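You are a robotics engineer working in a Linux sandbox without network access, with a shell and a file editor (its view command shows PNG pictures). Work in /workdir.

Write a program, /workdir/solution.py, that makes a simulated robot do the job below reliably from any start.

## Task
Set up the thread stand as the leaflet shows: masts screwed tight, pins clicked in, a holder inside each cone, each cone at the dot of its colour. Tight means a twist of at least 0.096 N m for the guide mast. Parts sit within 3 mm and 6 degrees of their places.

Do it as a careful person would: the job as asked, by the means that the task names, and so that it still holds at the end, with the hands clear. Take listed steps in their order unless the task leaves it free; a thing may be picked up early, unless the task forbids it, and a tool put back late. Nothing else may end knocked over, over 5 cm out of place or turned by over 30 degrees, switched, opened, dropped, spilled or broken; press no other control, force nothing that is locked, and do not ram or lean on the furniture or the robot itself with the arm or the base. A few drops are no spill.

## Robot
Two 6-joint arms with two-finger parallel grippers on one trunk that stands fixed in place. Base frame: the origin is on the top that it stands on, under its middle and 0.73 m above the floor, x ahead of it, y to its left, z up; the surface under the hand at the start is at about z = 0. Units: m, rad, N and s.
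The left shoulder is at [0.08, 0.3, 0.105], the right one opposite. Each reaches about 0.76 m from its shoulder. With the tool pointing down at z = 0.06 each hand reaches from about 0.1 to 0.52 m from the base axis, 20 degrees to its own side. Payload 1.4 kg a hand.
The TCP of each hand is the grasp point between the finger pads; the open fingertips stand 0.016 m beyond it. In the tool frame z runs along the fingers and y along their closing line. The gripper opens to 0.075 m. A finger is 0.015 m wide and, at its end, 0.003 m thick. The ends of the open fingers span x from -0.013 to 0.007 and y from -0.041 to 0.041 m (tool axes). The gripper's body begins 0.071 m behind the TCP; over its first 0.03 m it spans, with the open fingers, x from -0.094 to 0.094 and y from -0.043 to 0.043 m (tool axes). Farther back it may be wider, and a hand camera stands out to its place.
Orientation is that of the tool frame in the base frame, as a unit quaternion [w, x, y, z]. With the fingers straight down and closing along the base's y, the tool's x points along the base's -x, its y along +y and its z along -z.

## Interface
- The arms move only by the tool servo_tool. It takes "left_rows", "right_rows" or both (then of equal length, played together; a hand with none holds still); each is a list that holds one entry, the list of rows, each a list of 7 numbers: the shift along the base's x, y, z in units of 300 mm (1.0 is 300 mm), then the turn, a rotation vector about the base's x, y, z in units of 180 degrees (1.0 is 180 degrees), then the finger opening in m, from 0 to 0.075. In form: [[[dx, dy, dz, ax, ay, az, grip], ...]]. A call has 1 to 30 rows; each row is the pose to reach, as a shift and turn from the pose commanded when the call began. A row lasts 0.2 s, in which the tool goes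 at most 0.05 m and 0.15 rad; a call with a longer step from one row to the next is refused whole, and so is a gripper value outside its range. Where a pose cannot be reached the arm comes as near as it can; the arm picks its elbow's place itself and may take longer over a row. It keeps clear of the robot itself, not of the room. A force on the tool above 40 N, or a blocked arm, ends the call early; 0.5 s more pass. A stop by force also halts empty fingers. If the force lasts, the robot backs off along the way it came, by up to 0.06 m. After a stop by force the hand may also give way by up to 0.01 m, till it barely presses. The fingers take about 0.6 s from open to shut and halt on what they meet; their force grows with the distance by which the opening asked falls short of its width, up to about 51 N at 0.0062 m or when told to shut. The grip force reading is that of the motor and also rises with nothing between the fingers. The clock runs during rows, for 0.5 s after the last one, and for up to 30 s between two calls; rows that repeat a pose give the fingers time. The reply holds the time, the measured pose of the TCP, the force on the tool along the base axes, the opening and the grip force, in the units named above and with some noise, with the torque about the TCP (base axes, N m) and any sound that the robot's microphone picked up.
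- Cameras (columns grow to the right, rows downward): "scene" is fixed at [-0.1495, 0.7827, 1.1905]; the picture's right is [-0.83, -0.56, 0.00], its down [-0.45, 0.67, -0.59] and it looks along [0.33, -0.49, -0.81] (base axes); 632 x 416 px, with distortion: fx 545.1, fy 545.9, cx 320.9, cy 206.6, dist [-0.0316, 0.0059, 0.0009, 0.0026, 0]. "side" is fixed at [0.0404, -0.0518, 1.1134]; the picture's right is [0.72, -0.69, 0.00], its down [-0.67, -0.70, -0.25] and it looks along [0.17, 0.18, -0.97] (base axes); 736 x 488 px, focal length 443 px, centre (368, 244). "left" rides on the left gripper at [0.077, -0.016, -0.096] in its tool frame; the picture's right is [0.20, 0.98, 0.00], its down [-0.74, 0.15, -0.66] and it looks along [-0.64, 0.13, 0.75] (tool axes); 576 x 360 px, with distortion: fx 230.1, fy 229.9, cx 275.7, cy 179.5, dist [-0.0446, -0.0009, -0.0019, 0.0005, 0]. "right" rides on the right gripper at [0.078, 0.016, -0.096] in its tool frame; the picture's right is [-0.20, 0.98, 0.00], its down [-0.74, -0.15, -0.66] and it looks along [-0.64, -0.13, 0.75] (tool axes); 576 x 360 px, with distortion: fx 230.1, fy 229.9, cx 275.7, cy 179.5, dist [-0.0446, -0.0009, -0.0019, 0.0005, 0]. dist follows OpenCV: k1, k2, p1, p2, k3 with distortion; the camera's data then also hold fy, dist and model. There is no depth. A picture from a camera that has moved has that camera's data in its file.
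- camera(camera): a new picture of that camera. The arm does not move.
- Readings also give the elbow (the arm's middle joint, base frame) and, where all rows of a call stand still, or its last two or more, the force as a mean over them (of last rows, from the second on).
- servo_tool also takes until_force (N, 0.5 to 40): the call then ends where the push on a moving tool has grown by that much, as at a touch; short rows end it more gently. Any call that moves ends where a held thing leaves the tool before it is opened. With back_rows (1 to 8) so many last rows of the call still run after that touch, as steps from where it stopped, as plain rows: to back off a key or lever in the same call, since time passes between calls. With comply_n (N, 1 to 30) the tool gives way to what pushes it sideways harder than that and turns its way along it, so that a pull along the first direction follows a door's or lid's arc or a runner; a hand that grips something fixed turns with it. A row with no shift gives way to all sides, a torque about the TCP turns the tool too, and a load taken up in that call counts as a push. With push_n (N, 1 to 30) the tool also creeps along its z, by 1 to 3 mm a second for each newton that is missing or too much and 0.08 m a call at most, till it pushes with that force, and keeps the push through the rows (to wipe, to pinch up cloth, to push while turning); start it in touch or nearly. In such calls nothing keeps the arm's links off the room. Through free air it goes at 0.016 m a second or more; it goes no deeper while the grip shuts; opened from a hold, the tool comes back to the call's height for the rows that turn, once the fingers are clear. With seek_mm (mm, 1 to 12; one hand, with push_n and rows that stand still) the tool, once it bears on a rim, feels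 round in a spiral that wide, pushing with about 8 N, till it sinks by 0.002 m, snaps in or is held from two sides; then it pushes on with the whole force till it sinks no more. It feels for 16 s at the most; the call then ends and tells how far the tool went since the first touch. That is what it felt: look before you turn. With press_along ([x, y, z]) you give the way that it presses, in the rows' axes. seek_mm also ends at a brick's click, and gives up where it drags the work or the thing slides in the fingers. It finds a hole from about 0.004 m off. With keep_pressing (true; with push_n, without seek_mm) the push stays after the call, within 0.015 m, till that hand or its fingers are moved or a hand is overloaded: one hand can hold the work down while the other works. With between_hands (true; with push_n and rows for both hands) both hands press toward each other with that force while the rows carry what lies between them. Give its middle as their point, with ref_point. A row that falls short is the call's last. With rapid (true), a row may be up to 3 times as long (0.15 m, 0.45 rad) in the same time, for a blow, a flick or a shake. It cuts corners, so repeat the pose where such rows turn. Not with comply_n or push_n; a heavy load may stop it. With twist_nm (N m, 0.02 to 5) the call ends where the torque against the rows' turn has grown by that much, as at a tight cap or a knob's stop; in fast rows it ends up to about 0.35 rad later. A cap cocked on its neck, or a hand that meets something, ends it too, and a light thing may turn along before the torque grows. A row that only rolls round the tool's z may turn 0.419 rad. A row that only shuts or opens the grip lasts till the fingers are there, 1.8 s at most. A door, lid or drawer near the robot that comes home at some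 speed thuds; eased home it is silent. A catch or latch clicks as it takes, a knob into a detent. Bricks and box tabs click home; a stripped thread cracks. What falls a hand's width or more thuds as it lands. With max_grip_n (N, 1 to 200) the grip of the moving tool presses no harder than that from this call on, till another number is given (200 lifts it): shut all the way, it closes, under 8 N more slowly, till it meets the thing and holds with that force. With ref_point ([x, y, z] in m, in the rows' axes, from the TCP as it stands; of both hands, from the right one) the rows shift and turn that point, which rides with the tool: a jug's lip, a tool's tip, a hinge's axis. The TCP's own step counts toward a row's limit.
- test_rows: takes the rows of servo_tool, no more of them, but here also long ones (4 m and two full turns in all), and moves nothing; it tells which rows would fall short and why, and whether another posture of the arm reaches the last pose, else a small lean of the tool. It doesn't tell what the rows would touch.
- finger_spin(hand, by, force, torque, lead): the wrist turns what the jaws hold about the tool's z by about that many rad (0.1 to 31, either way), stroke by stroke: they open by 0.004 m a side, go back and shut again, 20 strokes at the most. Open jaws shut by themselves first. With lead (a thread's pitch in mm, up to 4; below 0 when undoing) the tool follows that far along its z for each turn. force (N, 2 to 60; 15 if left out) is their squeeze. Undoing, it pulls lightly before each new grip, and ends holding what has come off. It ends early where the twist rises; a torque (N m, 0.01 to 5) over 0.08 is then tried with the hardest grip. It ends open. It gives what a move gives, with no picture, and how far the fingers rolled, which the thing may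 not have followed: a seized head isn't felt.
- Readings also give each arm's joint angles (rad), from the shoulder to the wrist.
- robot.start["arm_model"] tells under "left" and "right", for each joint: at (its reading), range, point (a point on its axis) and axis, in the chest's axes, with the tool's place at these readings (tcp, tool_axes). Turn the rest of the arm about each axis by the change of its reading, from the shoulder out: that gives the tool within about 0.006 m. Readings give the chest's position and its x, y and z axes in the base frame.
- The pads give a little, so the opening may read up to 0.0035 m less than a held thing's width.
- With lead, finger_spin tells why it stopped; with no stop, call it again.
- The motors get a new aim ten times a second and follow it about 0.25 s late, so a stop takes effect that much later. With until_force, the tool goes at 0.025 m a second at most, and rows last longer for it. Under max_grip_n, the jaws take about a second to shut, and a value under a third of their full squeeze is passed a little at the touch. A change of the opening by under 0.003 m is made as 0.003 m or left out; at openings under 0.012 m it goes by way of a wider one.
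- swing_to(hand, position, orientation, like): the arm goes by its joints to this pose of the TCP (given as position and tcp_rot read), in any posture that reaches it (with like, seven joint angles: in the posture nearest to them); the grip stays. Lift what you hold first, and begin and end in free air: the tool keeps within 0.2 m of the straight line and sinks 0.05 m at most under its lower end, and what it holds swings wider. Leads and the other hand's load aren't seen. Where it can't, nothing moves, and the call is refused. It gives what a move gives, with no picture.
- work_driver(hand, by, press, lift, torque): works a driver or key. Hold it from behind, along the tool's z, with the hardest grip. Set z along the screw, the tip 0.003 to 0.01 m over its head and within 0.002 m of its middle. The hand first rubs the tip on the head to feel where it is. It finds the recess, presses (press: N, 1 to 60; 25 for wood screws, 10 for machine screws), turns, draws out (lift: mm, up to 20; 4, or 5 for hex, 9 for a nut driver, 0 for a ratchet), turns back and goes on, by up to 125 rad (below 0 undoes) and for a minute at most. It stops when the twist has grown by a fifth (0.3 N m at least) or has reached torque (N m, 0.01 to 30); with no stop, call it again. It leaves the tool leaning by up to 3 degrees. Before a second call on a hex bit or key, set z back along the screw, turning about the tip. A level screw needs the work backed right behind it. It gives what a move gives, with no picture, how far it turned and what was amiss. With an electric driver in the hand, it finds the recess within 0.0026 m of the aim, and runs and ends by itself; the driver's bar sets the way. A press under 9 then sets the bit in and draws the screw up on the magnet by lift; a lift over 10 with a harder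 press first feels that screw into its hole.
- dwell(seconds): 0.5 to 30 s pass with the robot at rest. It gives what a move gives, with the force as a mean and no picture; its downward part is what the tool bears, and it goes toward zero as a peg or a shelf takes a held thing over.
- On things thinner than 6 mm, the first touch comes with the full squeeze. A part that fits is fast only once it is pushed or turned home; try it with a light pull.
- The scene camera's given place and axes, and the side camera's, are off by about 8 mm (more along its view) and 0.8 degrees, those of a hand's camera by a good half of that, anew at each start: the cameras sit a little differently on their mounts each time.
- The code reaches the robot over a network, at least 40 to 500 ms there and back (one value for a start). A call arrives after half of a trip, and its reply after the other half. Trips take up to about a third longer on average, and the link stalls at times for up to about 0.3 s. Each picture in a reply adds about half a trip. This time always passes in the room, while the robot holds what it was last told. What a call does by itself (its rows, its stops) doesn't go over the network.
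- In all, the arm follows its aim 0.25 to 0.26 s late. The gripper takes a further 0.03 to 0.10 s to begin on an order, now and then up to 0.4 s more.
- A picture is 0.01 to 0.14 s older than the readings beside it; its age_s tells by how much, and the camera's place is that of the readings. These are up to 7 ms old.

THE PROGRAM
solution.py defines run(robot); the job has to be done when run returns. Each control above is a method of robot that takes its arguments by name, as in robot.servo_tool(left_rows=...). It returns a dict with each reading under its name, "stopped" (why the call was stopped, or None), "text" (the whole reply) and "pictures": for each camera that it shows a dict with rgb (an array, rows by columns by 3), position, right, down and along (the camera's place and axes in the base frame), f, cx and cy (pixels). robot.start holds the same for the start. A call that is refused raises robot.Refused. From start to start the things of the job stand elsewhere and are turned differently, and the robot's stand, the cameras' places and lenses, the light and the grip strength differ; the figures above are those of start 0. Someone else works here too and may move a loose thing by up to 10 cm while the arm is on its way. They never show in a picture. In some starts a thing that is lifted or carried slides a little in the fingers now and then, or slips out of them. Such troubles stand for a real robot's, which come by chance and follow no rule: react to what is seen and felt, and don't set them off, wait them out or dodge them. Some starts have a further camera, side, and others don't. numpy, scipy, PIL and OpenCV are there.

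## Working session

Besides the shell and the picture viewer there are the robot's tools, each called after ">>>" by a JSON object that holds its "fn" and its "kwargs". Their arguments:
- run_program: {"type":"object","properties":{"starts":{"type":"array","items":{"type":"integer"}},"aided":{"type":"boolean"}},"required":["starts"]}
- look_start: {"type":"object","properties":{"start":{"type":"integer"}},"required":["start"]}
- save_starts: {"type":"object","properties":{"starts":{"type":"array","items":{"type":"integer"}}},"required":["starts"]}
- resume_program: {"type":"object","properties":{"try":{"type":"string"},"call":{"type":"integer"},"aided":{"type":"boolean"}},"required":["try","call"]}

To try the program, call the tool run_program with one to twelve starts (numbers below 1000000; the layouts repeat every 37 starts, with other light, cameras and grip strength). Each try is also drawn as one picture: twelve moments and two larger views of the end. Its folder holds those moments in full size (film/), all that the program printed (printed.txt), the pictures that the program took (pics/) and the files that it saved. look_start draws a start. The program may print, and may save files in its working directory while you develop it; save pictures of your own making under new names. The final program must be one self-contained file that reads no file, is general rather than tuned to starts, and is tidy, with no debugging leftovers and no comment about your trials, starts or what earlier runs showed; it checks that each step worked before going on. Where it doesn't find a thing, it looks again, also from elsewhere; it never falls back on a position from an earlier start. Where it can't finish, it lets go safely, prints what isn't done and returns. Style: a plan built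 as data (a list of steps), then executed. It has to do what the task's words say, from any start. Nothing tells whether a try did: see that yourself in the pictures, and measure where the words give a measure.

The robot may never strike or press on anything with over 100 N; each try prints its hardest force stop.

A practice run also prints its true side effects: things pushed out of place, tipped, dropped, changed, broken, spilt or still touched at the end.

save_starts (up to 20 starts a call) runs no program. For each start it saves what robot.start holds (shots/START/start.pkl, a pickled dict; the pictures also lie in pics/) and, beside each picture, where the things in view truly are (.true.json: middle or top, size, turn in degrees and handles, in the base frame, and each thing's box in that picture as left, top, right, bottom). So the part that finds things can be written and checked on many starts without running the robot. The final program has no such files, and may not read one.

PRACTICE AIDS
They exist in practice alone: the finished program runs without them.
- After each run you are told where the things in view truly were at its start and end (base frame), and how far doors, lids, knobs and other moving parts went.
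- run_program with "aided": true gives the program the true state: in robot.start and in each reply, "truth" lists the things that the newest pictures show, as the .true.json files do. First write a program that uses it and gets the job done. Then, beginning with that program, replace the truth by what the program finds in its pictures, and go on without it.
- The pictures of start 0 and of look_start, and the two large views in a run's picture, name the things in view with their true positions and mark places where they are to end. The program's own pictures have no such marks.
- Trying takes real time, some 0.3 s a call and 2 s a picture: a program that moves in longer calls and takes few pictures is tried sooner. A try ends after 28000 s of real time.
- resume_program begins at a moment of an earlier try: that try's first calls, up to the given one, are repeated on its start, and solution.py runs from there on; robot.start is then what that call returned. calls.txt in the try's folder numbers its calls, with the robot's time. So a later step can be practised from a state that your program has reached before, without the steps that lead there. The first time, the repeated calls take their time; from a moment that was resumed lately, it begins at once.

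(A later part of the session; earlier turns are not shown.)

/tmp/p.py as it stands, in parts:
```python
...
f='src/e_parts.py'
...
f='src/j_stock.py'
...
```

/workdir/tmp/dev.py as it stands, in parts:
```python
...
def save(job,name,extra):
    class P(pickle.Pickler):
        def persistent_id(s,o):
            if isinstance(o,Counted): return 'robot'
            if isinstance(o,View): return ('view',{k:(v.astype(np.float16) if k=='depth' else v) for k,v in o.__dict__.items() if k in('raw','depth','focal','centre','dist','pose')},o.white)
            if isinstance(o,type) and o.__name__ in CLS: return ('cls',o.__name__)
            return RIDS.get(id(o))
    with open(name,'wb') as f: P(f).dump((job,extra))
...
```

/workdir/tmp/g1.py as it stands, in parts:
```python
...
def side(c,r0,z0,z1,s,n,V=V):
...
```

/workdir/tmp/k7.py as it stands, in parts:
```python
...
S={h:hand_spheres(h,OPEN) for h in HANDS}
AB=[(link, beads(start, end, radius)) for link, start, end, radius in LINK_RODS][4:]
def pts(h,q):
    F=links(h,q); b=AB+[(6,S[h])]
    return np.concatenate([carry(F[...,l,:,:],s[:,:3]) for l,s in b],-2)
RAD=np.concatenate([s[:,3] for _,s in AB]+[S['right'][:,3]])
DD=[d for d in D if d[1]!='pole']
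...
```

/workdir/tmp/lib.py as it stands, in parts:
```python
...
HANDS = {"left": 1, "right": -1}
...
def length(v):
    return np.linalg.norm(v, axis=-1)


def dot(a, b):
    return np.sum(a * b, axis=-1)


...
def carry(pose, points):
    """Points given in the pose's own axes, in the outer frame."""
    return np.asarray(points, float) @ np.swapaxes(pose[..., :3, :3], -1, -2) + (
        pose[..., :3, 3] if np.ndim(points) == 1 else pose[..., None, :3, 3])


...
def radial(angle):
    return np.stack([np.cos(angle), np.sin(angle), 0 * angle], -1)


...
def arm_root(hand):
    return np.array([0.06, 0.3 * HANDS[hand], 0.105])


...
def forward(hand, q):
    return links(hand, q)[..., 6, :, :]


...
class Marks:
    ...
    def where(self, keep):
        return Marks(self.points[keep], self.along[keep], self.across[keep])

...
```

View /workdir/tmp/m.png

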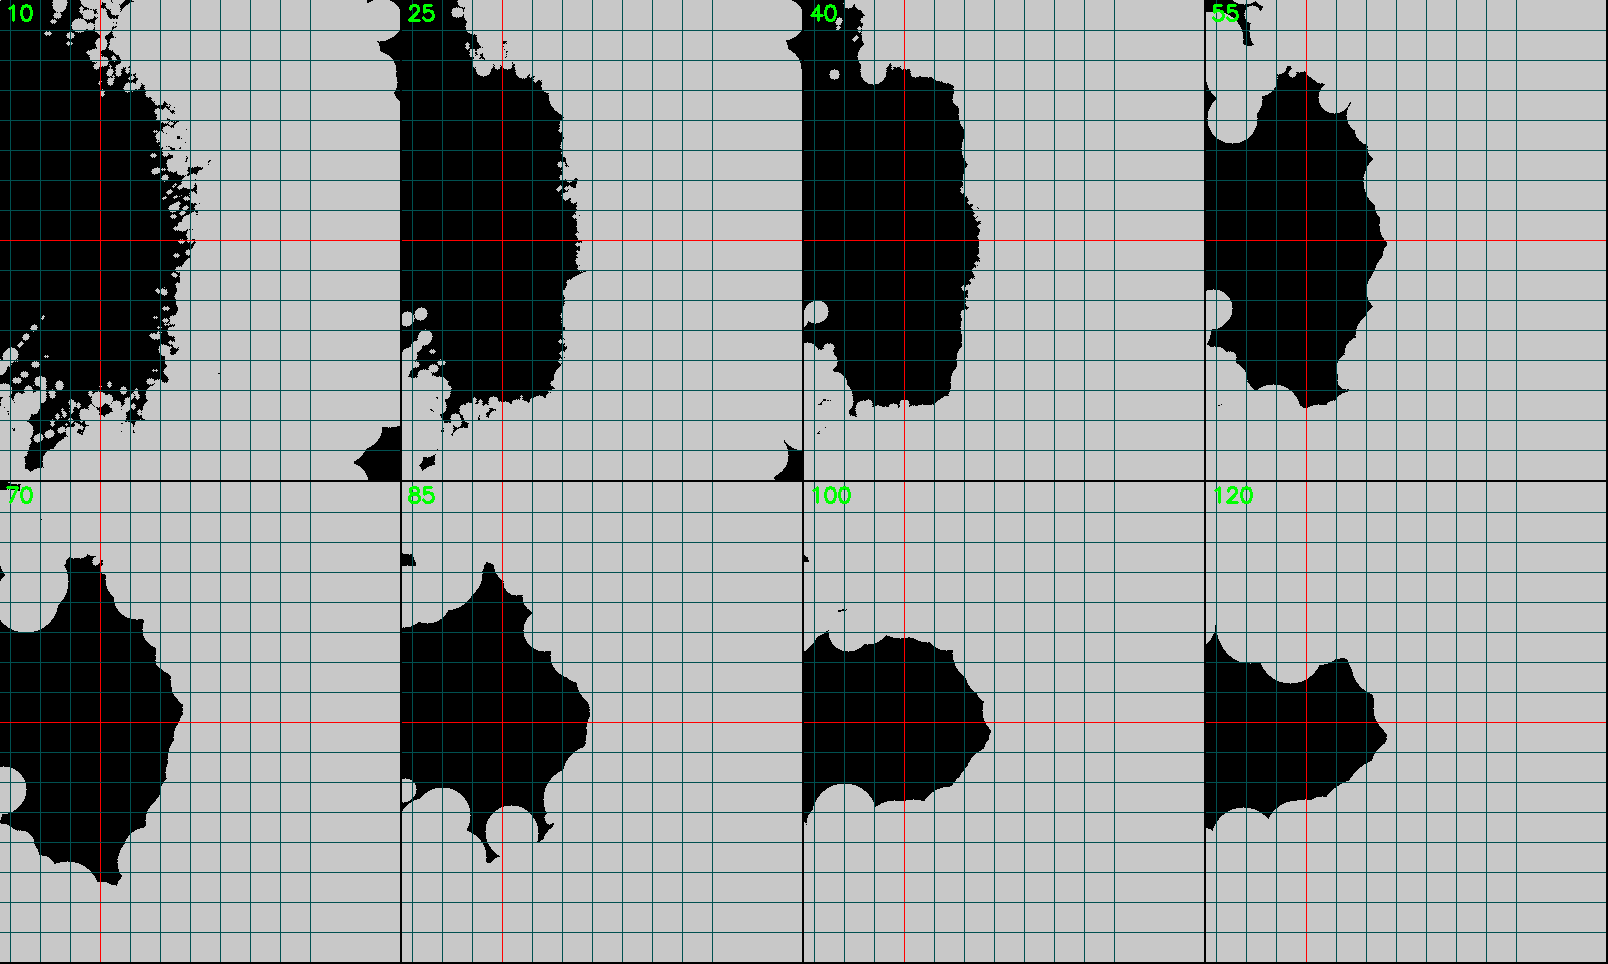

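```bash
cd /workdir/tmp; cat > k8.py <<'E'
from k7 import *
nA=sum(len(s) for _,s in AB)
Sr=S['right']
def comps(P):
    b=length(np.maximum(np.maximum(P-[.042,.103,.056],np.array([-.042,-.103,-1])-P),0))
    c=np.hypot(np.maximum(length(P[...,:2])-.061,0),np.maximum(P[...,2]-.115,0))
    return np.stack([b-RAD,c-RAD],1)
import collections
R=collections.defaultdict(list)
for d in DD:
    P=pts(d[0],d[3])-foot; g=comps(P[None])[0]; c,i=np.unravel_index(g.argmin(),g.shape)
    key=('arm',i) if i<nA else tuple(np.round(abs(Sr[i-nA]*[1,1,1,1]*[1,1,1,1])*[np.sign(Sr[i-nA][0]),1,np.sign(Sr[i-nA][2]),1]*1000).astype(int).tolist())
    # full-depth gap
    R[(int(c),key)].append((d[4] is not None, 1000*g.min(), P[i]*1000))
for k in sorted(R,key=str):
    v=R[k]
    if len(v)>=4: print(k,len(v),'blocked %d'%sum(a for a,_,_ in v),np.percentile([g for a,g,_ in v],[0,25,50,75,100]),np.mean([p for _,_,p in v],0))
E
python k8.py
```

```text
(0, (-1, 44, -19, 6)) 33 blocked 27 [-6.4 -6.3 -3.   3.  12. ] [ 21.8 -32.4  46.5]
(0, (-11, 54, -55, 16)) 7 blocked 7 [-9.  -5.2 -1.5  3.   6. ] [ 43.1 -39.4  57.2]
(0, (-23, 41, 0, 4)) 4 blocked 4 [-3.3 -2.9 -2.6 -1.2  3. ] [33.5 45.6 47.3]
(0, (-30, 42, -9, 5)) 8 blocked 4 [-4.9 -4.9 -4.9 -4.8  3. ] [33.4 72.8 45.3]
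(0, (-37, 44, -19, 6)) 7 blocked 5 [-6.4 -6.4 -6.4 -4.7 -0. ] [32.3 71.9 55.5]
(0, (-4, 47, -30, 10)) 32 blocked 30 [-9.5 -5.1  1.5  4.5 10.8] [28.3 -2.  55.4]
(0, (-49, 47, -30, 10)) 4 blocked 2 [-9.5 -9.5 -9.2 -8.6 -7.5] [40.3 52.6 55.2]
(0, (-65, 51, -42, 13)) 13 blocked 5 [-11.9 -11.8 -11.8  -9.   -7.5] [36.6 12.3 57.8]
(0, (-8, 39, 14, 2)) 6 blocked 6 [-1.5 -1.1  1.5  5.4  9. ] [ 18.9 -10.4  32.8]
(0, (-8, 51, -42, 13)) 24 blocked 23 [-11.6  -6.   -3.4   3.4  16.5] [45.9  3.3 57.7]
(0, (-85, 54, -55, 16)) 4 blocked 2 [-12.  -12.   -9.7  -7.1  -6. ] [46.9 38.3 48.9]
(0, (0, 42, -9, 5)) 20 blocked 15 [-4.9 -4.9 -4.6 -3.8  8. ] [ 32.6 -10.7  35.6]
(0, (2, 40, 8, 2)) 45 blocked 36 [-2.5 -2.5 -2.5 -2.5  7.1] [ 29.1 -20.7  21.4]
(0, (2, 41, 0, 4)) 41 blocked 13 [-3.5 -3.5 -3.5 -3.2  6. ] [29.6  5.6 22.4]
(0, (3, 39, 14, 2)) 118 blocked 113 [-1.7 -1.4  1.1  5.8 20.5] [27.2 -4.9 20.7]
(0, (86, 18, -110, 22)) 8 blocked 4 [-12.  -12.   -9.7  -6.   -0. ] [-1.5 54.7 62.7]
(1, (-1, 44, -19, 6)) 5 blocked 1 [-5.9 -5.3 -5.3 -5.  -3. ] [60.1  1.  49. ]
(1, (-11, 54, -55, 16)) 103 blocked 92 [-12.   -4.1   0.    3.   10.5] [68.4 -2.5 74.7]
(1, (-36, 54, -55, 16)) 20 blocked 20 [-6.  -1.5 -0.7  0.   1.5] [71.8 -1.3 79.6]
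(1, (-61, 54, -55, 16)) 7 blocked 6 [-12.   -3.7  -3.    0.7   2.3] [68.4 -4.1 88.5]
(1, (-65, 51, -42, 13)) 4 blocked 4 [-6.  -4.9 -4.5 -3.7 -1.5] [60.4 27.7 92.8]
(1, (-8, 51, -42, 13)) 5 blocked 5 [-7.5 -3.6  0.   4.5  9. ] [70.1  6.9 72.9]
(1, (-85, 54, -55, 16)) 17 blocked 8 [-12.  -12.   -9.5  -6.   -0. ] [54.8 24.3 99.4]
(1, (0, 42, -9, 5)) 30 blocked 2 [-4.9 -4.9 -4.7 -4.3 -3.5] [57.   2.4 43.7]
(1, (2, 40, 8, 2)) 9 blocked 7 [-2.5 -2.5 -2.5 -2.4 -1.9] [50.   4.4 24.1]
(1, (2, 41, 0, 4)) 43 blocked 12 [-3.5 -3.5 -3.5 -3.5 -2.7] [53.6  3.3 40.7]
(1, (3, 39, 14, 2)) 21 blocked 18 [-1.5  1.7  8.8 15.  21.6] [67.1  2.1 13. ]
(1, (86, 18, -110, 22)) 144 blocked 114 [-12.   -9.4  -3.7   8.7  27.2] [ 39.9   5.5 129. ]
```

```bash
cd /workdir/tmp; cat > k9.py <<'E'
from k6 import *
from scipy.optimize import least_squares
foot=arm_root('right')*[1,1,0]
DD=[d for d in D if d[1]=='foot' or d[1]=='other']
def sbox(P,lo,hi):
    e=np.maximum(P-hi,lo-P); return length(np.maximum(e,0))+np.minimum(e.max(-1),0)
def seg(p,a,b):
    t=np.clip(dot(p-a,b-a)/dot(b-a,b-a),0,1); return length(p-a-t[...,None]*(b-a))
Tc=np.array([forward(d[0],d[3]) for d in DD]); blk=np.array([d[4] is not None for d in DD])
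Tb=np.array([forward(d[0],d[4] if d[4] is not None else d[3]) for d in DD]); side=np.array([HANDS[d[0]] for d in DD]); yaw=np.array([d[3][0] if d[0]=='right' else -1.2 for d in DD])
Tm=Tc.copy(); Tm[:,:3,3]=(Tc[:,:3,3]+Tb[:,:3,3])/2-foot
names='bx by bh br cr cz0 cz1 c2r c2x c2z0 c2z1'.split()
o0=[38,104,45,4,52,40,90,50,10,100,120]
# finger chains (x,y,z,r)
f0=[[3,40,14,2],[0,44,-19,6],[-11,54,-55,16], [-8,40,14,2],[-37,44,-19,6],[-80,52,-55,14]]
p0=[[-8,31,-75,16],[-81,31,-75,16]]
c0=[[86,18,-110,22],[70,-10,-115,16],[70,30,-115,16]]
x0=np.r_[o0,np.ravel(f0),np.ravel(p0),np.ravel(c0)].astype(float)
def chain(a,b,n): return a+(b-a)*np.linspace(0,1,n)[:,None]
def model(x):
    x=x/1000; f=x[11:35].reshape(6,4); p=x[35:43].reshape(2,4); c=x[43:].reshape(-1,4)
    F=np.concatenate([chain(f[0],f[1],6),chain(f[1],f[2],5)[1:],chain(f[3],f[4],5),chain(f[4],f[5],5)[1:],chain(f[2],f[5],5)[1:-1],chain(p[0],p[1],4)])
    return np.r_[F,F*[1,-1,1,1]],c
def dists(x,k=slice(None)):
    F,c=model(x); o=x/1000; T=Tm[k]
    P=np.concatenate([carry(T,F[:,:3]),np.where(side[k,None,None]<0,carry(T,c[:,:3]),carry(T,c[:,:3]*[1,-1,1]))],1); r=np.r_[F[:,3],c[:,3]]
    a=radial(yaw[k])[:,None]*o[8]
    return np.stack([sbox(P,np.array([-o[0],-o[1],-1]),o[:3])-o[3],seg(P,Z*o[5],Z*o[6])-o[4],seg(P,a+Z*o[9],a+Z*o[10])-o[7]],1)-r
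def res(x,k):
    g=dists(x,k).min((1,2))*1000
    return np.r_[np.where(blk[k],g,np.minimum(g,0)),.12*(x-x0)]
if __name__=='__main__':
    k=np.arange(len(DD))
    o=least_squares(res,x0,args=(k,),loss='soft_l1',f_scale=1.,diff_step=None,x_scale=1.,max_nfev=60); x=o.x
    print(dict(zip(names,x[:11].round(1).tolist()))); print(x[11:].reshape(-1,4))
    G=dists(x); g=G.min((1,2))*1000; print('blocked',np.percentile(g[blk],[0,2,10,25,50,75,90,98,100]),'clear',np.percentile(g[~blk],[0,2,10,25]))
    for i in np.argsort(-abs(np.where(blk,g,np.minimum(g,0))))[:25]:
        c,j=np.unravel_index(G[i].argmin(),G[i].shape); print(DD[i][0][0],blk[i],'%.1f'%g[i],c,j,Tm[i,:3,3]*1000,'z',Tm[i,:3,2]*10,'x',Tm[i,:3,0]*10,DD[i][3]*57.3)
    np.save('kx.npy',x)
E
time python k9.py
```

```text
{'bx': 50.8, 'by': 116.1, 'bh': 71.1, 'br': -17.2, 'cr': 44.4, 'cz0': 31.9, 'cz1': 79.7, 'c2r': 41.5, 'c2x': 20.6, 'c2z0': 101.4, 'c2z1': 141.2}
[[  11.7   45.1   11.6   -1.2]
 [  15.1   52.6  -22.9   -0.4]
 [  -0.5   55.1  -64.    13.6]
 [ -10.2   39.7   22.2   -0. ]
 [ -40.    43.2  -23.3    5.8]
 [ -83.    51.4  -65.7   17.2]
 [  -8.    31.   -75.    16. ]
 [ -81.    31.   -75.    16. ]
 [  88.8   20.4 -102.8   13.4]
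 [  60.6    4.  -115.9   -3.8]
 [  63.8   14.  -110.1   18. ]]
blocked [-10.5  -6.3  -3.4  -1.3   0.3   2.2   4.8   8.   12.7] clear [-13.3  -6.6  -3.5  -1. ]
r False -13.3 0 0 [-41.  -97.7  26. ] z [-3.7  6.  -7.1] x [3.5 8.  4.9] [-88.6  17.7 130.7  71.9 -21.  -23.1]
r True 12.7 1 9 [122.2 -39.8  11.9] z [ 0.1 -7.7 -6.3] x [-2.6 -6.2  7.4] [ 41.3  15.8 147.   55.4 -36.1  21.2]
r True 12.0 2 52 [78.9  4.1 18.3] z [-6.7 -1.8 -7.2] x [-7.2 -1.1  6.9] [ 10.   20.3 132.7  70.6  -3.4  -0.6]
r True 12.0 2 52 [94.8 90.5 20.6] z [-6.   4.7 -6.5] x [-8.  -4.2  4.4] [  7.6  20.2 131.6  67.9  33.1  21.6]
r True 11.9 2 52 [ 42.9 -85.1  32. ] z [-6.3  2.5 -7.4] x [-5.5  5.3  6.4] [-41.2  16.5 131.3  72.8 -13.   -2.4]
r True 11.8 0 0 [ 37.5 105.2  14.6] z [-7.3 -1.5 -6.7] x [-1.5 -9.2  3.7] [ 46.2  21.7 129.6  71.2  24.7  35.5]
r False -11.6 0 26 [  -4.9 -127.6   26.4] z [ 6.1  0.5 -7.9] x [5.6 6.8 4.8] [-128.4    7.7  136.9   63.5   26.7   -1.3]
l True -10.5 0 29 [ -3.4 134.3  16.3] z [-5.3 -1.3 -8.4] x [-6.4 -5.8  5. ] [-74.8  42.8  82.2  56.  -33.2 112.5]
l True 10.1 0 36 [ -9.  155.1  34.9] z [-6.5 -4.3 -6.3] x [-7.3  0.9  6.8] [-70.9  34.3 104.   24.6 -48.7  84. ]
r True 10.0 2 52 [101.5  -8.1  20.1] z [-3.1  6.1 -7.3] x [-7.5  3.2  5.8] [-33.4  17.  133.5  68.5  19.6   8.9]
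r False -9.9 0 28 [ 67.6 -67.   14.5] z [-0.5  6.8 -7.3] x [-6.5  5.3  5.4] [-62.9  19.2 132.1  69.4  15.5  20.4]
r True -9.7 0 26 [  51.6 -118.7   10.4] z [ 1.3  5.2 -8.4] x [3.3 7.8 5.3] [-86.2  15.6 130.   65.5   9.2 -23. ]
r True -9.7 0 26 [  51.4 -117.9   14.5] z [ 1.9  5.2 -8.3] x [2.7 7.9 5.5] [-87.9  15.4 130.   66.1  11.8 -17.8]
r True 9.4 0 0 [ 42.6 131.   16.2] z [-6.3 -4.1 -6.6] x [ 4.3 -8.9  1.4] [ 61.8  26.  119.9  78.8  21.2  59.2]
r True 8.5 0 36 [   8.6 -152.3   35.5] z [ 2.6  3.1 -9.1] x [ 9.6 -0.4  2.6] [-110.9    1.3  132.    69.4    7.6  -67.6]
r True 8.5 2 52 [109.6 -61.8  14.8] z [-5.  -5.1 -7. ] x [-8.3  0.6  5.5] [  5.   19.9 132.4  65.8 -27.6  -8.7]
l True 8.4 0 26 [ 42.  118.4  29.7] z [-3.1 -4.4 -8.4] x [-9.1 -1.3  4. ] [-71.7  33.9  93.8  31.4 -25.4  89.5]
r True 8.4 2 52 [103.3  -2.   21.3] z [-3.4 -6.5 -6.8] x [-7.5 -2.5  6.1] [ 31.4  20.5 132.7  69.8 -22.3 -11.1]
r False -8.4 0 26 [ 68.3 -76.8  22.3] z [-2.2  5.2 -8.3] x [-5.5  6.4  5.4] [-56.   13.1 131.4  69.2   6.2   5.7]
r True 8.0 0 0 [ 36.5 118.4  16.5] z [-3.8 -2.3 -9. ] x [ 0.6 -9.7  2.2] [ 64.1   5.1 133.5  64.   14.   29.8]
r True 8.0 2 52 [120.4  -8.2  21.8] z [-2.3 -7.2 -6.6] x [-7.7 -2.8  5.8] [ 32.7  20.7 132.2  68.5 -28.5 -11.4]
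r True 7.9 0 26 [32.9 99.9 23.1] z [-3.9 -4.7 -7.9] x [-7.9 -2.6  5.5] [ 54.9  15.7 130.6  71.5   2.7 -29.9]
r True 7.9 0 0 [  50.4 -109.    34.2] z [-5.8  2.5 -7.8] x [-8.  -0.2  6. ] [-39.2  15.4 129.   73.6 -10.1  32.1]
r True 7.8 0 30 [ -28.9 -104.1   25.5] z [-1.4  3.7 -9.2] x [8.5 5.3 0.8] [-102.9   -4.8  137.9   66.5  -12.8  -46.6]
r True 7.8 0 26 [  3.5 144.2  28.9] z [ 2.8 -6.4 -7.1] x [-8.4 -5.2  1.4] [ 91.2  22.9 117.9  81.5 -15.6 -62.3]
real	0m27.624s
user	0m28.955s
sys	0m3.397s
```

```bash
cd /workdir; cat src/k_skills.py src/l_job.py
```

```text
# ---------------------------------------------------------------- handling the parts

TIGHT = 0.13
# A part is home within HOME of its seat's level, and is led BEARING below that.
HOME, BEARING = 3.7 * MM, 4 * MM
# A dab comes down by DAB and aims PRESS below the rim; each joint has a run of RUN_UP at least.
DAB, PRESS, RUN_UP = 13.5 * MM, 5 * MM, 0.014
# Shifts and turns: none, straight up, those that keep a part level, and the most by which an arm is led astray.
NIL, UP, FLAT = np.zeros(6), np.eye(6)[2], np.array([1, 1, 0, 0, 0, 1])
MOST_STRAY = np.array([0.007, 0.007, 0.004, 0.035, 0.035, 0.035])


class Fitter(Stock):
    """Picks parts up, seats them and fastens them."""

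    def __init__(self, robot):
        super().__init__(robot)
        self.planner = Planner(self.world, self.finder)

    def open(self, arm, opening):
        if abs(arm.grip - opening) > MM or abs(arm.stance.opening - opening) > 4 * MM:
            arm.hold(1, opening)

    def close(self, arm, width, squeeze, askew=0.0):
        arm.hold(2, 0, max_grip_n=squeeze)
        if not max(3 * MM, width - 6 * MM) < arm.stance.opening < width + 4 * MM + 0.02 * askew:
            raise Trouble("the fingers did not close on the part")

    def watch(self, arm, part, views):
        """Correct the pose of the part that the hand is going for."""
        views.append(self.look(arm))
        if not (part.seat and part.shape in RODS):
            self.finder.fit(views, part, 1.5 * MM)
            good, in_sight, _ = support(views[-1:], part.signs, part.colour, part.pose[None], 2)[:, 0]
            if in_sight > 60 and good < 0.25 * in_sight:
                part.sureness = 0
        if min(other.sureness for other in self.world.parts) == 0:
            raise Trouble("something is no longer where it was")

    def pick(self, arm, part, grip, views):
        handling = HANDLING[part.shape]
        self.open(arm, handling.opening)
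        self.travel(arm, arm.solve(part.pose @ grip @ handling.way_out(grip)))
        self.watch(arm, part, views)
        arm.way_out = handling.way_out(grip)
        arm.glide(part.pose @ grip, 0.008, rest=1)
        self.watch(arm, part, views)
        if arm.settle(part.pose @ grip, 1.5 * MM, PAD, 3) > 8 * MM:
            raise Trouble(f"the hand does not get to the {part.shape.name}")
        if part.shape in RODS and part.lying:
            under = carry(part.pose, carry(grip, PAD) * Z)[2] - part.shape.radius(0) - 2 * MM
            arm.glide(moved(arm.tool, Z * min(under - carry(arm.tool, FINGERTIP[1:4] * [1, 0, 1])[:, 2].min(), 0)), 3 * MM)
        self.close(arm, 2 * part.shape.radius(carry(grip, PAD)[2]), handling.squeeze, abs(grip[0 if part.shape is BAR else 2, 1]))
        arm.take(part, centred(part.shape, inverse(arm.tool) @ part.pose))
        arm.way_out, arm.clear_level = None, arm.tool[2, 3] + part.mouth + LIFT
        part.seat, part.mouth, part.fastened, part.propped = None, 0, False, False
        self.withdraw(arm)

    def holding(self, arm, place, offsets):
        """The tool's poses that hold the part off a place by these shifts, or by shifts and turns."""
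        return (moved if np.shape(offsets)[-1] == 3 else nudge)(place.now(self.locator), offsets) @ inverse(arm.in_hand)

    def off(self, arm, place):
        """The shift and turn by which the part that a hand holds is off a place."""
        return twist(place.now(self.locator), arm.tool @ arm.in_hand)

    def offset(self, arm, place):
        return self.off(arm, place)[:3]

    def best_offset(self, arm, place, offsets, wanted):
        """Of the offsets from a place that are wanted most, a near one that leaves the arm room."""
        postures = arm.solve(self.holding(arm, place, offsets))
        gaps = np.where(arm.room(postures) > 0.03, self.room(arm).gaps(np.nan_to_num(postures))[:, 0], -1)
        return offsets[np.argmax(wanted + 300 * np.minimum(gaps, 6 * MM) - 3 * length(offsets - self.offset(arm, place)))]

    def touch_off(self, arm, seat):
        """Feel how far a rod sticks out of the fingers, on the plate beside its seat."""
        middle, above = seat.now(self.locator)[:3, 3], Z * (seat.mouth + LIFT)
        level = Z * (PLATE_TOP - middle[2])
        spots = circle(12) * (arm.held.shape.radius(0) + 9 * MM) + level + 6 * MM * Z
        spot = self.best_offset(arm, seat, spots, within(self.locator.plate, PLATE_HALF, middle + spots, -0.01)) * [1, 1, 0]
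        arm.glide(self.holding(arm, seat, spot + above))
        arm.glide(self.holding(arm, seat, spot + level - 6 * MM * Z), 0.008)
        arm.take(arm.held, arm.in_hand @ frame(Z * (level - self.offset(arm, seat))))
        arm.glide(self.holding(arm, seat, spot + above))
        arm.check_hold()

    def show_foot(self, arm, seat):
        """Hold a rod where its foot shows against a plain ground: a mast's over the mat, a pin's over the plate."""
        locator, foot = self.locator, TELLTALES[arm.held.shape][0]
        offsets = lattice(span(0.042, 0.007), span(0.042, 0.007), [seat.mouth + LIFT])
        tools = self.holding(arm, seat, offsets)
        eyes = (tools @ locator.mount(arm.hand))[:, None, :3, 3]
        halo = np.concatenate([circle(8) * (foot.radius(0) + 3 * MM) + Z * z for z in (-4 * MM, 0, foot.height)])
        sights = carry(tools @ arm.in_hand, halo) - eyes
        ground = eyes + sights * (PLATE_TOP - eyes[..., 2:]) / sights[..., 2:]
        plain = within(locator.plate, PLATE_HALF, ground)
        if arm.held.shape is MAST:
            plain = ~plain
        else:
            plain &= length(ground[:, :, None] - carry(locator.plate, np.r_[HOLES, DOTS, STUDS])).min(2) > 8 * MM
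        arm.glide(self.holding(arm, seat, self.best_offset(arm, seat, offsets, 2 * plain.mean(1))))

    def regard(self, arm, felt=False):
        """See how the part lies in the fingers. felt: how far it sticks out of them is known by touch."""
        view = copy.copy(self.look(arm))
        view.depth = view.depth_to_held
        seen = pose_in_hand(view, arm.tool, arm.held, arm.in_hand, self.chance)
        slide = carry(inverse(seen), PAD) - carry(inverse(arm.in_hand), PAD)
        arm.take(arm.held, seen @ frame(Z * slide * felt))

    def put(self, arm, wanted):
        """Bring the part that the hand holds down on one of these places, or else on free ground. Gives the place."""
        part, (place, in_hand) = arm.held, self.planner.place_for(arm, wanted)
        arm.take(part, in_hand)
        above = Z * (place.mouth + LIFT)
        self.travel(arm, arm.solve(self.holding(arm, place, above)))
        arm.clear_level, arm.heard_click = self.holding(arm, place, above)[2, 3], False
        if place.mouth:
            self.peck(arm, place)
        else:
            self.regard(arm)
            self.lower(arm, place, NIL)
        if part.shape is BAR and place.on_plate:
            self.regard(arm)
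            ends = BAR.rods()[0, :6].reshape(2, 3)
            if length(carry(inverse(place.now(self.locator)) @ arm.tool @ arm.in_hand, ends) - ends).max() > 8 * MM:
                raise Trouble("the guide bar is not down on both pegs")
        return place

    def lower(self, arm, place, aside):
        """Take the part down step by step for as long as it follows, most gently at first."""
        goal = first = self.offset(arm, place)[2]
        for step in itertools.chain([4 * MM] * 2, itertools.repeat(9 * MM)):
            goal = max(goal - step, -BEARING)
            arm.glide(self.holding(arm, place, aside * (1 + max(goal, 0) / max(first, MM)) / 2 + goal * UP), step / 2.2)
            arm.check_hold()
            if goal == -BEARING or self.offset(arm, place)[2] - goal > step + MM:
                return

    def dab(self, arm, seat, aim):
        """Lift the part and bring it slowly down to this shift and turn from its seat; gives where it got to.

        Each joint comes from the same side every time, so that friction leaves the same miss.
        """
        here = self.off(arm, seat)
        way = np.r_[[here + UP * max(aim[2] + DAB - here[2], 0)], aim + np.outer(np.linspace(DAB, 0, 9), UP)]
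        lifted, *descent = arm.solve(self.holding(arm, seat, way))
        turns = descent[-1] - descent[0]
        run_up = np.where(abs(turns) > 0.004, np.sign(turns), [1, 1, 1, 1, -1, 1]) * np.maximum(RUN_UP - abs(turns), 0)
        arm.follow([lifted, *(descent[0] - np.outer([1, 1, 0.5], run_up)), *descent], rest=1)
        arm.check_hold()
        return self.off(arm, seat)

    def take_aim(self, arm, seat, stray, scale):
        """See how the part is held, and learn from dabs in the air how far the arm has to be led astray to hit its mark."""
        if arm.held.shape in RODS:
            self.touch_off(arm, seat)
            self.show_foot(arm, seat)
        self.regard(arm, arm.held.shape in RODS)
        hover = UP * (seat.mouth + 5 * MM)
        arm.glide(self.holding(arm, seat, UP * (seat.mouth + LIFT)))
        for gain in (1, 0.6, 0.5):
            miss = self.dab(arm, seat, hover + stray) - hover
            stray = np.clip(stray - gain * miss, -MOST_STRAY, MOST_STRAY)
            if gain < 1 and length(miss * scale) < MM:
                break
        return stray - UP * max(stray[2], 0) / 2

    def peck(self, arm, seat):
        """Dab the part's foot where its seat most likely is, until it is home.

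        A part that goes over a long pin may catch at more than one level; at each the search begins anew.
        """
        shape, capture = arm.held.shape, HANDLING[arm.held.shape].capture
        scale = np.array([1, 1, 0, 0, 0, STUDS[1, 1] * (shape is BAR)])
        steps, yaws = span(np.clip(4.5 * capture, 6 * MM, 9 * MM), MM / 3), span(0.03 * (shape is BAR), 0.003)
        grid = lattice(steps, steps, [0], [0], [0], yaws)
        likely = (1 + (length(grid * scale) ** 2 + (grid[:, :3] @ arm.tool[:3, 1]) ** 2) / (1.3 * capture) ** 2) ** -2
        odds, stray = likely, NIL
        for count in (7, 9, 11) if capture < 1.5 * MM else (5, 4):
            odds, level, stray = odds ** 0.7 * likely ** 0.3, seat.mouth, self.take_aim(arm, seat, stray, scale)
            for _ in range(count):
                aim = grid[gaussian_filter(odds.reshape(len(steps), len(steps), -1), 0.75 * (1 + capture / MM)).argmax()]
                here = self.dab(arm, seat, aim + stray + UP * (level - PRESS))
                landed = here * FLAT
                stray = np.clip(stray - 0.35 * (landed - aim), -MOST_STRAY, MOST_STRAY)
                odds = odds * (1 - 0.85 / (1 + (length((grid - landed) * scale) / capture) ** 6))
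                if abs(here[2] - level) < 1.5 * MM:
                    continue
                self.lower(arm, seat, landed + stray * (1 - UP))
                here = self.off(arm, seat)
                astray = length(here[:2]) > capture + 6 * MM or shape is MAST and here[2] < -0.7 * FASTENING_TRAVEL
                if here[2] < level - 8 * MM and astray:
                    break
                if here[2] < HOME:
                    return
                odds = likely if here[2] < min(level - 4 * MM, seat.mouth - 0.016) else odds
                level = here[2] if here[2] < seat.mouth - 0.016 else max(here[2], seat.mouth - 3 * MM)
            arm.glide(moved(arm.tool, Z * (seat.mouth + LIFT - self.offset(arm, seat)[2])), 0.008)
        raise Trouble(f"the {shape.name} does not find its seat")

    def click(self, arm):
        """Press the pin that stands in its hole until it snaps in; tells whether it did."""
        for force in (6, 10, 14, 18, 23, 28):
            if not arm.heard_click:
                arm.follow(arm.solve(moved(arm.tool, -2 * MM * Z))[None], 1, force=-force * Z, point=arm.in_hand[:3, 3])
        return arm.heard_click

    def release(self, arm, place, sunk=0.0):
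        part, handling = arm.held, HANDLING[arm.held.shape]
        arm.glide(arm.tool)
        part.pose = moved(place.now(self.locator), -sunk * Z if place.on_plate else self.offset(arm, place) * [1, 1, 0])
        if part.upright and not place.on_plate and part.shape is not BAR:
            part.pose = self.finder.rested(part.shape, part.middle, np.eye(4))
        part.mouth, part.fallen = place.mouth + sunk, part.shape in RODS
        if place.on_plate:
            part.seat, part.local = place, inverse(self.locator.plate) @ part.pose
        arm.way_out = handling.way_out(inverse(arm.in_hand))
        arm.take(None, None)
        arm.hold(1, handling.opening)
        self.withdraw(arm)

    def let_go(self, arm):
        """Set down what the hand holds: on free ground, or failing that on whatever is under it."""
        with contextlib.suppress(Trouble):
            self.release(arm, self.put(arm, []))
        if arm.held and arm.has_hold():
            place = Place(self.finder.rested(arm.held.shape, arm.held.middle, frame(0 * Z, arm.held.pose[:3, :3])))
            self.lower(arm, place, NIL)
            self.release(arm, place)

    def screw(self, mast):
        """Turn the mast that stands on its stud, stroke by stroke, until it resists with more than TIGHT.

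        The fingers slip on it before the thread can come to harm.
        """
        arm, grips, door = self.planner.screwing(mast)
        handling = HANDLING[MAST]

        def stroke(grips, **options):
            reply = arm.follow(arm.solve(mast.seat.now(self.locator) @ grips), rapid=True, **options)
            if reply["stopped"]:
                raise Trouble("the hand is stopped at the mast")
            return reply[arm.hand + "_moment"][2]

        self.open(arm, handling.opening)
        self.travel(arm, arm.solve(mast.seat.now(self.locator) @ grips[door] @ frame(handling.retreat)))
        self.look(arm)
        arm.way_out = frame(handling.retreat)
        arm.glide(mast.seat.now(self.locator) @ grips[door], 0.01)
        stroke(grips[door::-1])
        self.look(arm)
        idle, turned, resisted = stroke(grips), 0, 0
        while resisted < 2 and turned < 9:
            stroke(grips[::-1])
            self.close(arm, 2 * MAST.radius(0.09), 40 if turned < 5.6 else 200)
            torque = stroke(grips, force=-1.5 * Z, point=PAD) - idle
            resisted = resisted + 1 if torque > TIGHT else 0
            turned += (len(grips) - 1) / 36
            arm.glide(arm.tool)
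            arm.hold(1, handling.opening)
        stroke(grips[door:][::-1])
        self.withdraw(arm)
        self.locator.loosen_plate(MM, 0.005)
        if resisted < 2:
            raise Trouble("the mast does not get tight")
        mast.local, mast.fastened = moved(mast.seat.pose, -FASTENING_TRAVEL * Z), True


def pose_in_hand(view, tool, part, in_hand, chance):
    """The pose of a held part in a picture: as a rule within its play, at times slid or pivoted well beyond."""
    shape, signs, play = part.shape, TELLTALES[part.shape], HANDLING[part.shape].play
    firmness = max(2, support([view], signs, part.colour, (tool @ in_hand)[None])[1, 0] / 30)
    along = in_hand[:3, 0 if shape is BAR else 2]
    ways = np.r_[np.c_[[np.cross(Y, along), Y, along], np.zeros((3, 3))], np.c_[np.zeros((2, 3)), [Y, np.cross(Y, along)]]]

    def moves(steps):
        return tool @ nudge(frame(PAD), steps @ ways) @ frame(-PAD) @ in_hand

    starts = [(np.zeros(5), play), (np.zeros(5), play * [2.5, 1, 2.5, 3, 1])]
    if shape in RODS:
        scan = lattice([0], span(MM, MM), span(9 * MM, MM), span(0.3, 0.012), [0])
        good, in_sight, _ = support([view], signs, part.colour, moves(scan), 1.5)
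        starts.append((scan[np.argmax(good - 0.25 * in_sight - firmness * np.log1p((scan / play) ** 2).sum(1))], play))
    fits = [best_pose([view], signs, part.colour, lambda steps: moves(start + steps), spreads, chance, firmness)
            for start, spreads in starts]
    handicaps = (0.1 * abs(fits[0][1]) + 2 * firmness) * np.arange(len(fits))
    return inverse(tool) @ fits[np.argmax([merit for _, merit in fits] - handicaps)][0]


def centred(shape, in_hand):
    """The pose that a part takes between the fingers when they close on it."""
    axis = in_hand[:3, 2]
    facing = in_hand[:3, 1] * np.sign(in_hand[1, 1]) if shape is BAR else unit(Y - axis * axis[1])
    in_hand = nudge(frame(PAD), np.r_[0 * Z, np.cross(facing, Y)]) @ frame(-PAD) @ in_hand
    return moved(in_hand, -Y * in_hand[1, 3])


# ---------------------------------------------------------------- the job

ATTEMPTS, PASSES = 8, 2


class Job(Fitter):
    def __init__(self, robot):
        super().__init__(robot)
        self.order = {}

    def seat(self, shape, rank):
        """Seats are filled from the far side toward the supply, so that the near ones can serve for handing over."""
        if shape not in self.order:
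            supply = np.mean([part.middle for part in self.parts(shape)] or [0 * Z], 0)
            self.order[shape] = sorted(SEATS[shape], key=lambda seat: -length(seat.now(self.locator)[:3, 3] - supply))
        return self.order[shape][rank]

    def in_place(self, shape, seat):
        return any(part.seat is seat and part.fastened and part.sureness for part in self.parts(shape))

    def borne(self, shape, seat):
        """Whether what a part goes on is in its place."""
        if shape is BAR:
            return all(self.in_place(MAST, stud) for stud in SEATS[MAST])
        under = {HOLDER: PIN, CONE: HOLDER}.get(shape)
        return not under or self.in_place(under, SEATS[under][SEATS[shape].index(seat)])

    def choose(self, shape, seat, attempt):
        colour = self.eyes.dot_colours[SEATS[CONE].index(seat)] if shape is CONE else None
        if [shape, colour] in self.given_up and attempt % 3 == 1:
            self.given_up.remove([shape, colour])
            self.take_stock()
        parts = [part for part in self.parts(shape, colour) if not part.fastened or part.seat is seat]
        begun = [part for part in parts if part.seat is seat or any(arm.held is part for arm in self.arms.values())]
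        if not parts:
            raise Trouble(f"no {shape.name} for this seat is found")
        parts.sort(key=lambda part: (not part.seat, length(part.middle - seat.now(self.locator)[:3, 3])))
        return (begun or parts[attempt // 2 % len(parts):])[0]

    def take_up(self, part, seat):
        """Pick a part up for the next leg of its way to a seat."""
        views, arms = [], self.arms.values()
        if not part.mouth:
            with contextlib.suppress(Trouble):
                arms = [self.planner.first_leg(part, seat).arm]
            views = self.inspect(part, arms)
            if not views:
                raise Trouble(f"the {part.shape.name} is no longer where it was")
        leg = self.planner.first_leg(part, seat)
        self.pick(leg.arm, part, leg.grip, views)
        return leg

    def bring(self, part, seat, afresh):
        """Take a part to its seat, by way of other places if need be. Gives the arm that holds it there.

        afresh: if it is still held from an earlier attempt, it is set down and gripped anew.
        """
        for _ in range(5):
            held = [Leg(arm, None, [] if afresh else [seat]) for arm in self.arms.values() if arm.held is part]
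            leg = held[0] if held else self.take_up(part, seat)
            place = self.put(leg.arm, leg.places and leg.places + self.planner.free_seats(part.shape))
            if place is seat:
                return leg.arm
            self.release(leg.arm, place)
        raise Trouble(f"the {part.shape.name} gets no nearer to its seat")

    def install(self, attempt, shape, rank):
        seat = self.seat(shape, rank)
        if self.in_place(shape, seat):
            return
        if not self.borne(shape, seat):
            raise Trouble(f"what the {shape.name} goes on is not in its place")
        part = self.choose(shape, seat, attempt)
        if not (shape is MAST and part.seat is seat):
            arm = self.bring(part, seat, shape in (HOLDER, CONE) or attempt % 3 == 2)
            clicked = shape is PIN and self.click(arm)
            self.release(arm, seat, FASTENING_TRAVEL * clicked)
            self.look(arm)
            if shape is PIN and not clicked:
                raise Trouble("the pin does not click")
        if shape is MAST:
            self.screw(part)
        part.fastened = True
        if not part.sureness:
            raise Trouble(f"the {shape.name} does not show in its seat")

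    def recover(self):
        """Get the hands out of tight places, and bring what is known up to date."""
        for arm in self.arms.values():
            if arm.held and not arm.has_hold():
                part = arm.held
                arm.take(None, None)
                self.lose(part)
            if not arm.held and arm.stance.opening < 0.028:
                arm.hold(1, 0.04)
            self.withdraw(arm)
        if not any(arm.held for arm in self.arms.values()):
            self.take_stock()

    def find_things(self, attempt):
        if not self.world.mat_known:
            self.raise_hands()
            self.get_bearings()
            self.survey()

    def look_over(self, attempt):
        """See that the cones and the bar are still in their places."""
        seated = [part for part in self.parts(CONE) + self.parts(BAR) if part.seat]
        if seated:
            targets = np.array([part.middle for part in seated])[:, None]
            list(self.tour(self.arms.values(), targets, np.ones(len(targets)), 0.26, 3))
        self.take_stock()

    def clear_hands(self, attempt):
        for arm in self.arms.values():
            self.park(arm)

    def carry_out(self, step):
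        for attempt in range(ATTEMPTS):
            try:
                if self.world.mat_known:
                    self.recover()
                step.action(self, attempt, *step.details)
                return True
            except Trouble as trouble:
                print(f"{step.words}: {trouble}")
                if self.errand:
                    arm, joints = self.errand
                    arm.mishaps, self.errand = arm.mishaps[-7:] + [joints], None
        for arm in self.arms.values():
            if arm.held:
                with contextlib.suppress(Trouble):
                    self.let_go(arm)
        return False

    def work_through(self, plan):
        """Carry out the steps in their order. Gives those that are not done."""
        undone = []
        for number, step in enumerate(plan):
            if not self.carry_out(step):
                undone.append(step)
                if step.vital:
                    return undone + plan[number + 1:]
        return [step for step in plan if step in undone or step.details and not self.in_place(step.details[0], self.seat(*step.details))]


@dataclass
class Step:
    """vital: no later step can be done without it."""
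    words: str
    action: object
    details: tuple = ()
    vital: bool = False


PLAN = [Step("find the base plate and the parts", Job.find_things, vital=True),
        *(Step(f"{words} ({rank + 1} of {len(SEATS[shape])})", Job.install, (shape, rank))
          for shape, words in ((MAST, "screw a mast tight"), (PIN, "click a pin in"), (HOLDER, "put a holder on its pin"),
                               (CONE, "put a cone at its dot"), (BAR, "put the guide bar on the masts"))
          for rank in range(len(SEATS[shape]))),
        Step("look the stand over", Job.look_over),
        Step("take the hands clear", Job.clear_hands)]


def run(robot):
    job = Job(robot)
    for _ in range(PASSES):
        undone = job.work_through(PLAN)
        if not undone:
            break
    print("Not done: " + "; ".join(step.words for step in undone) if undone else "The thread stand is set up.")
```

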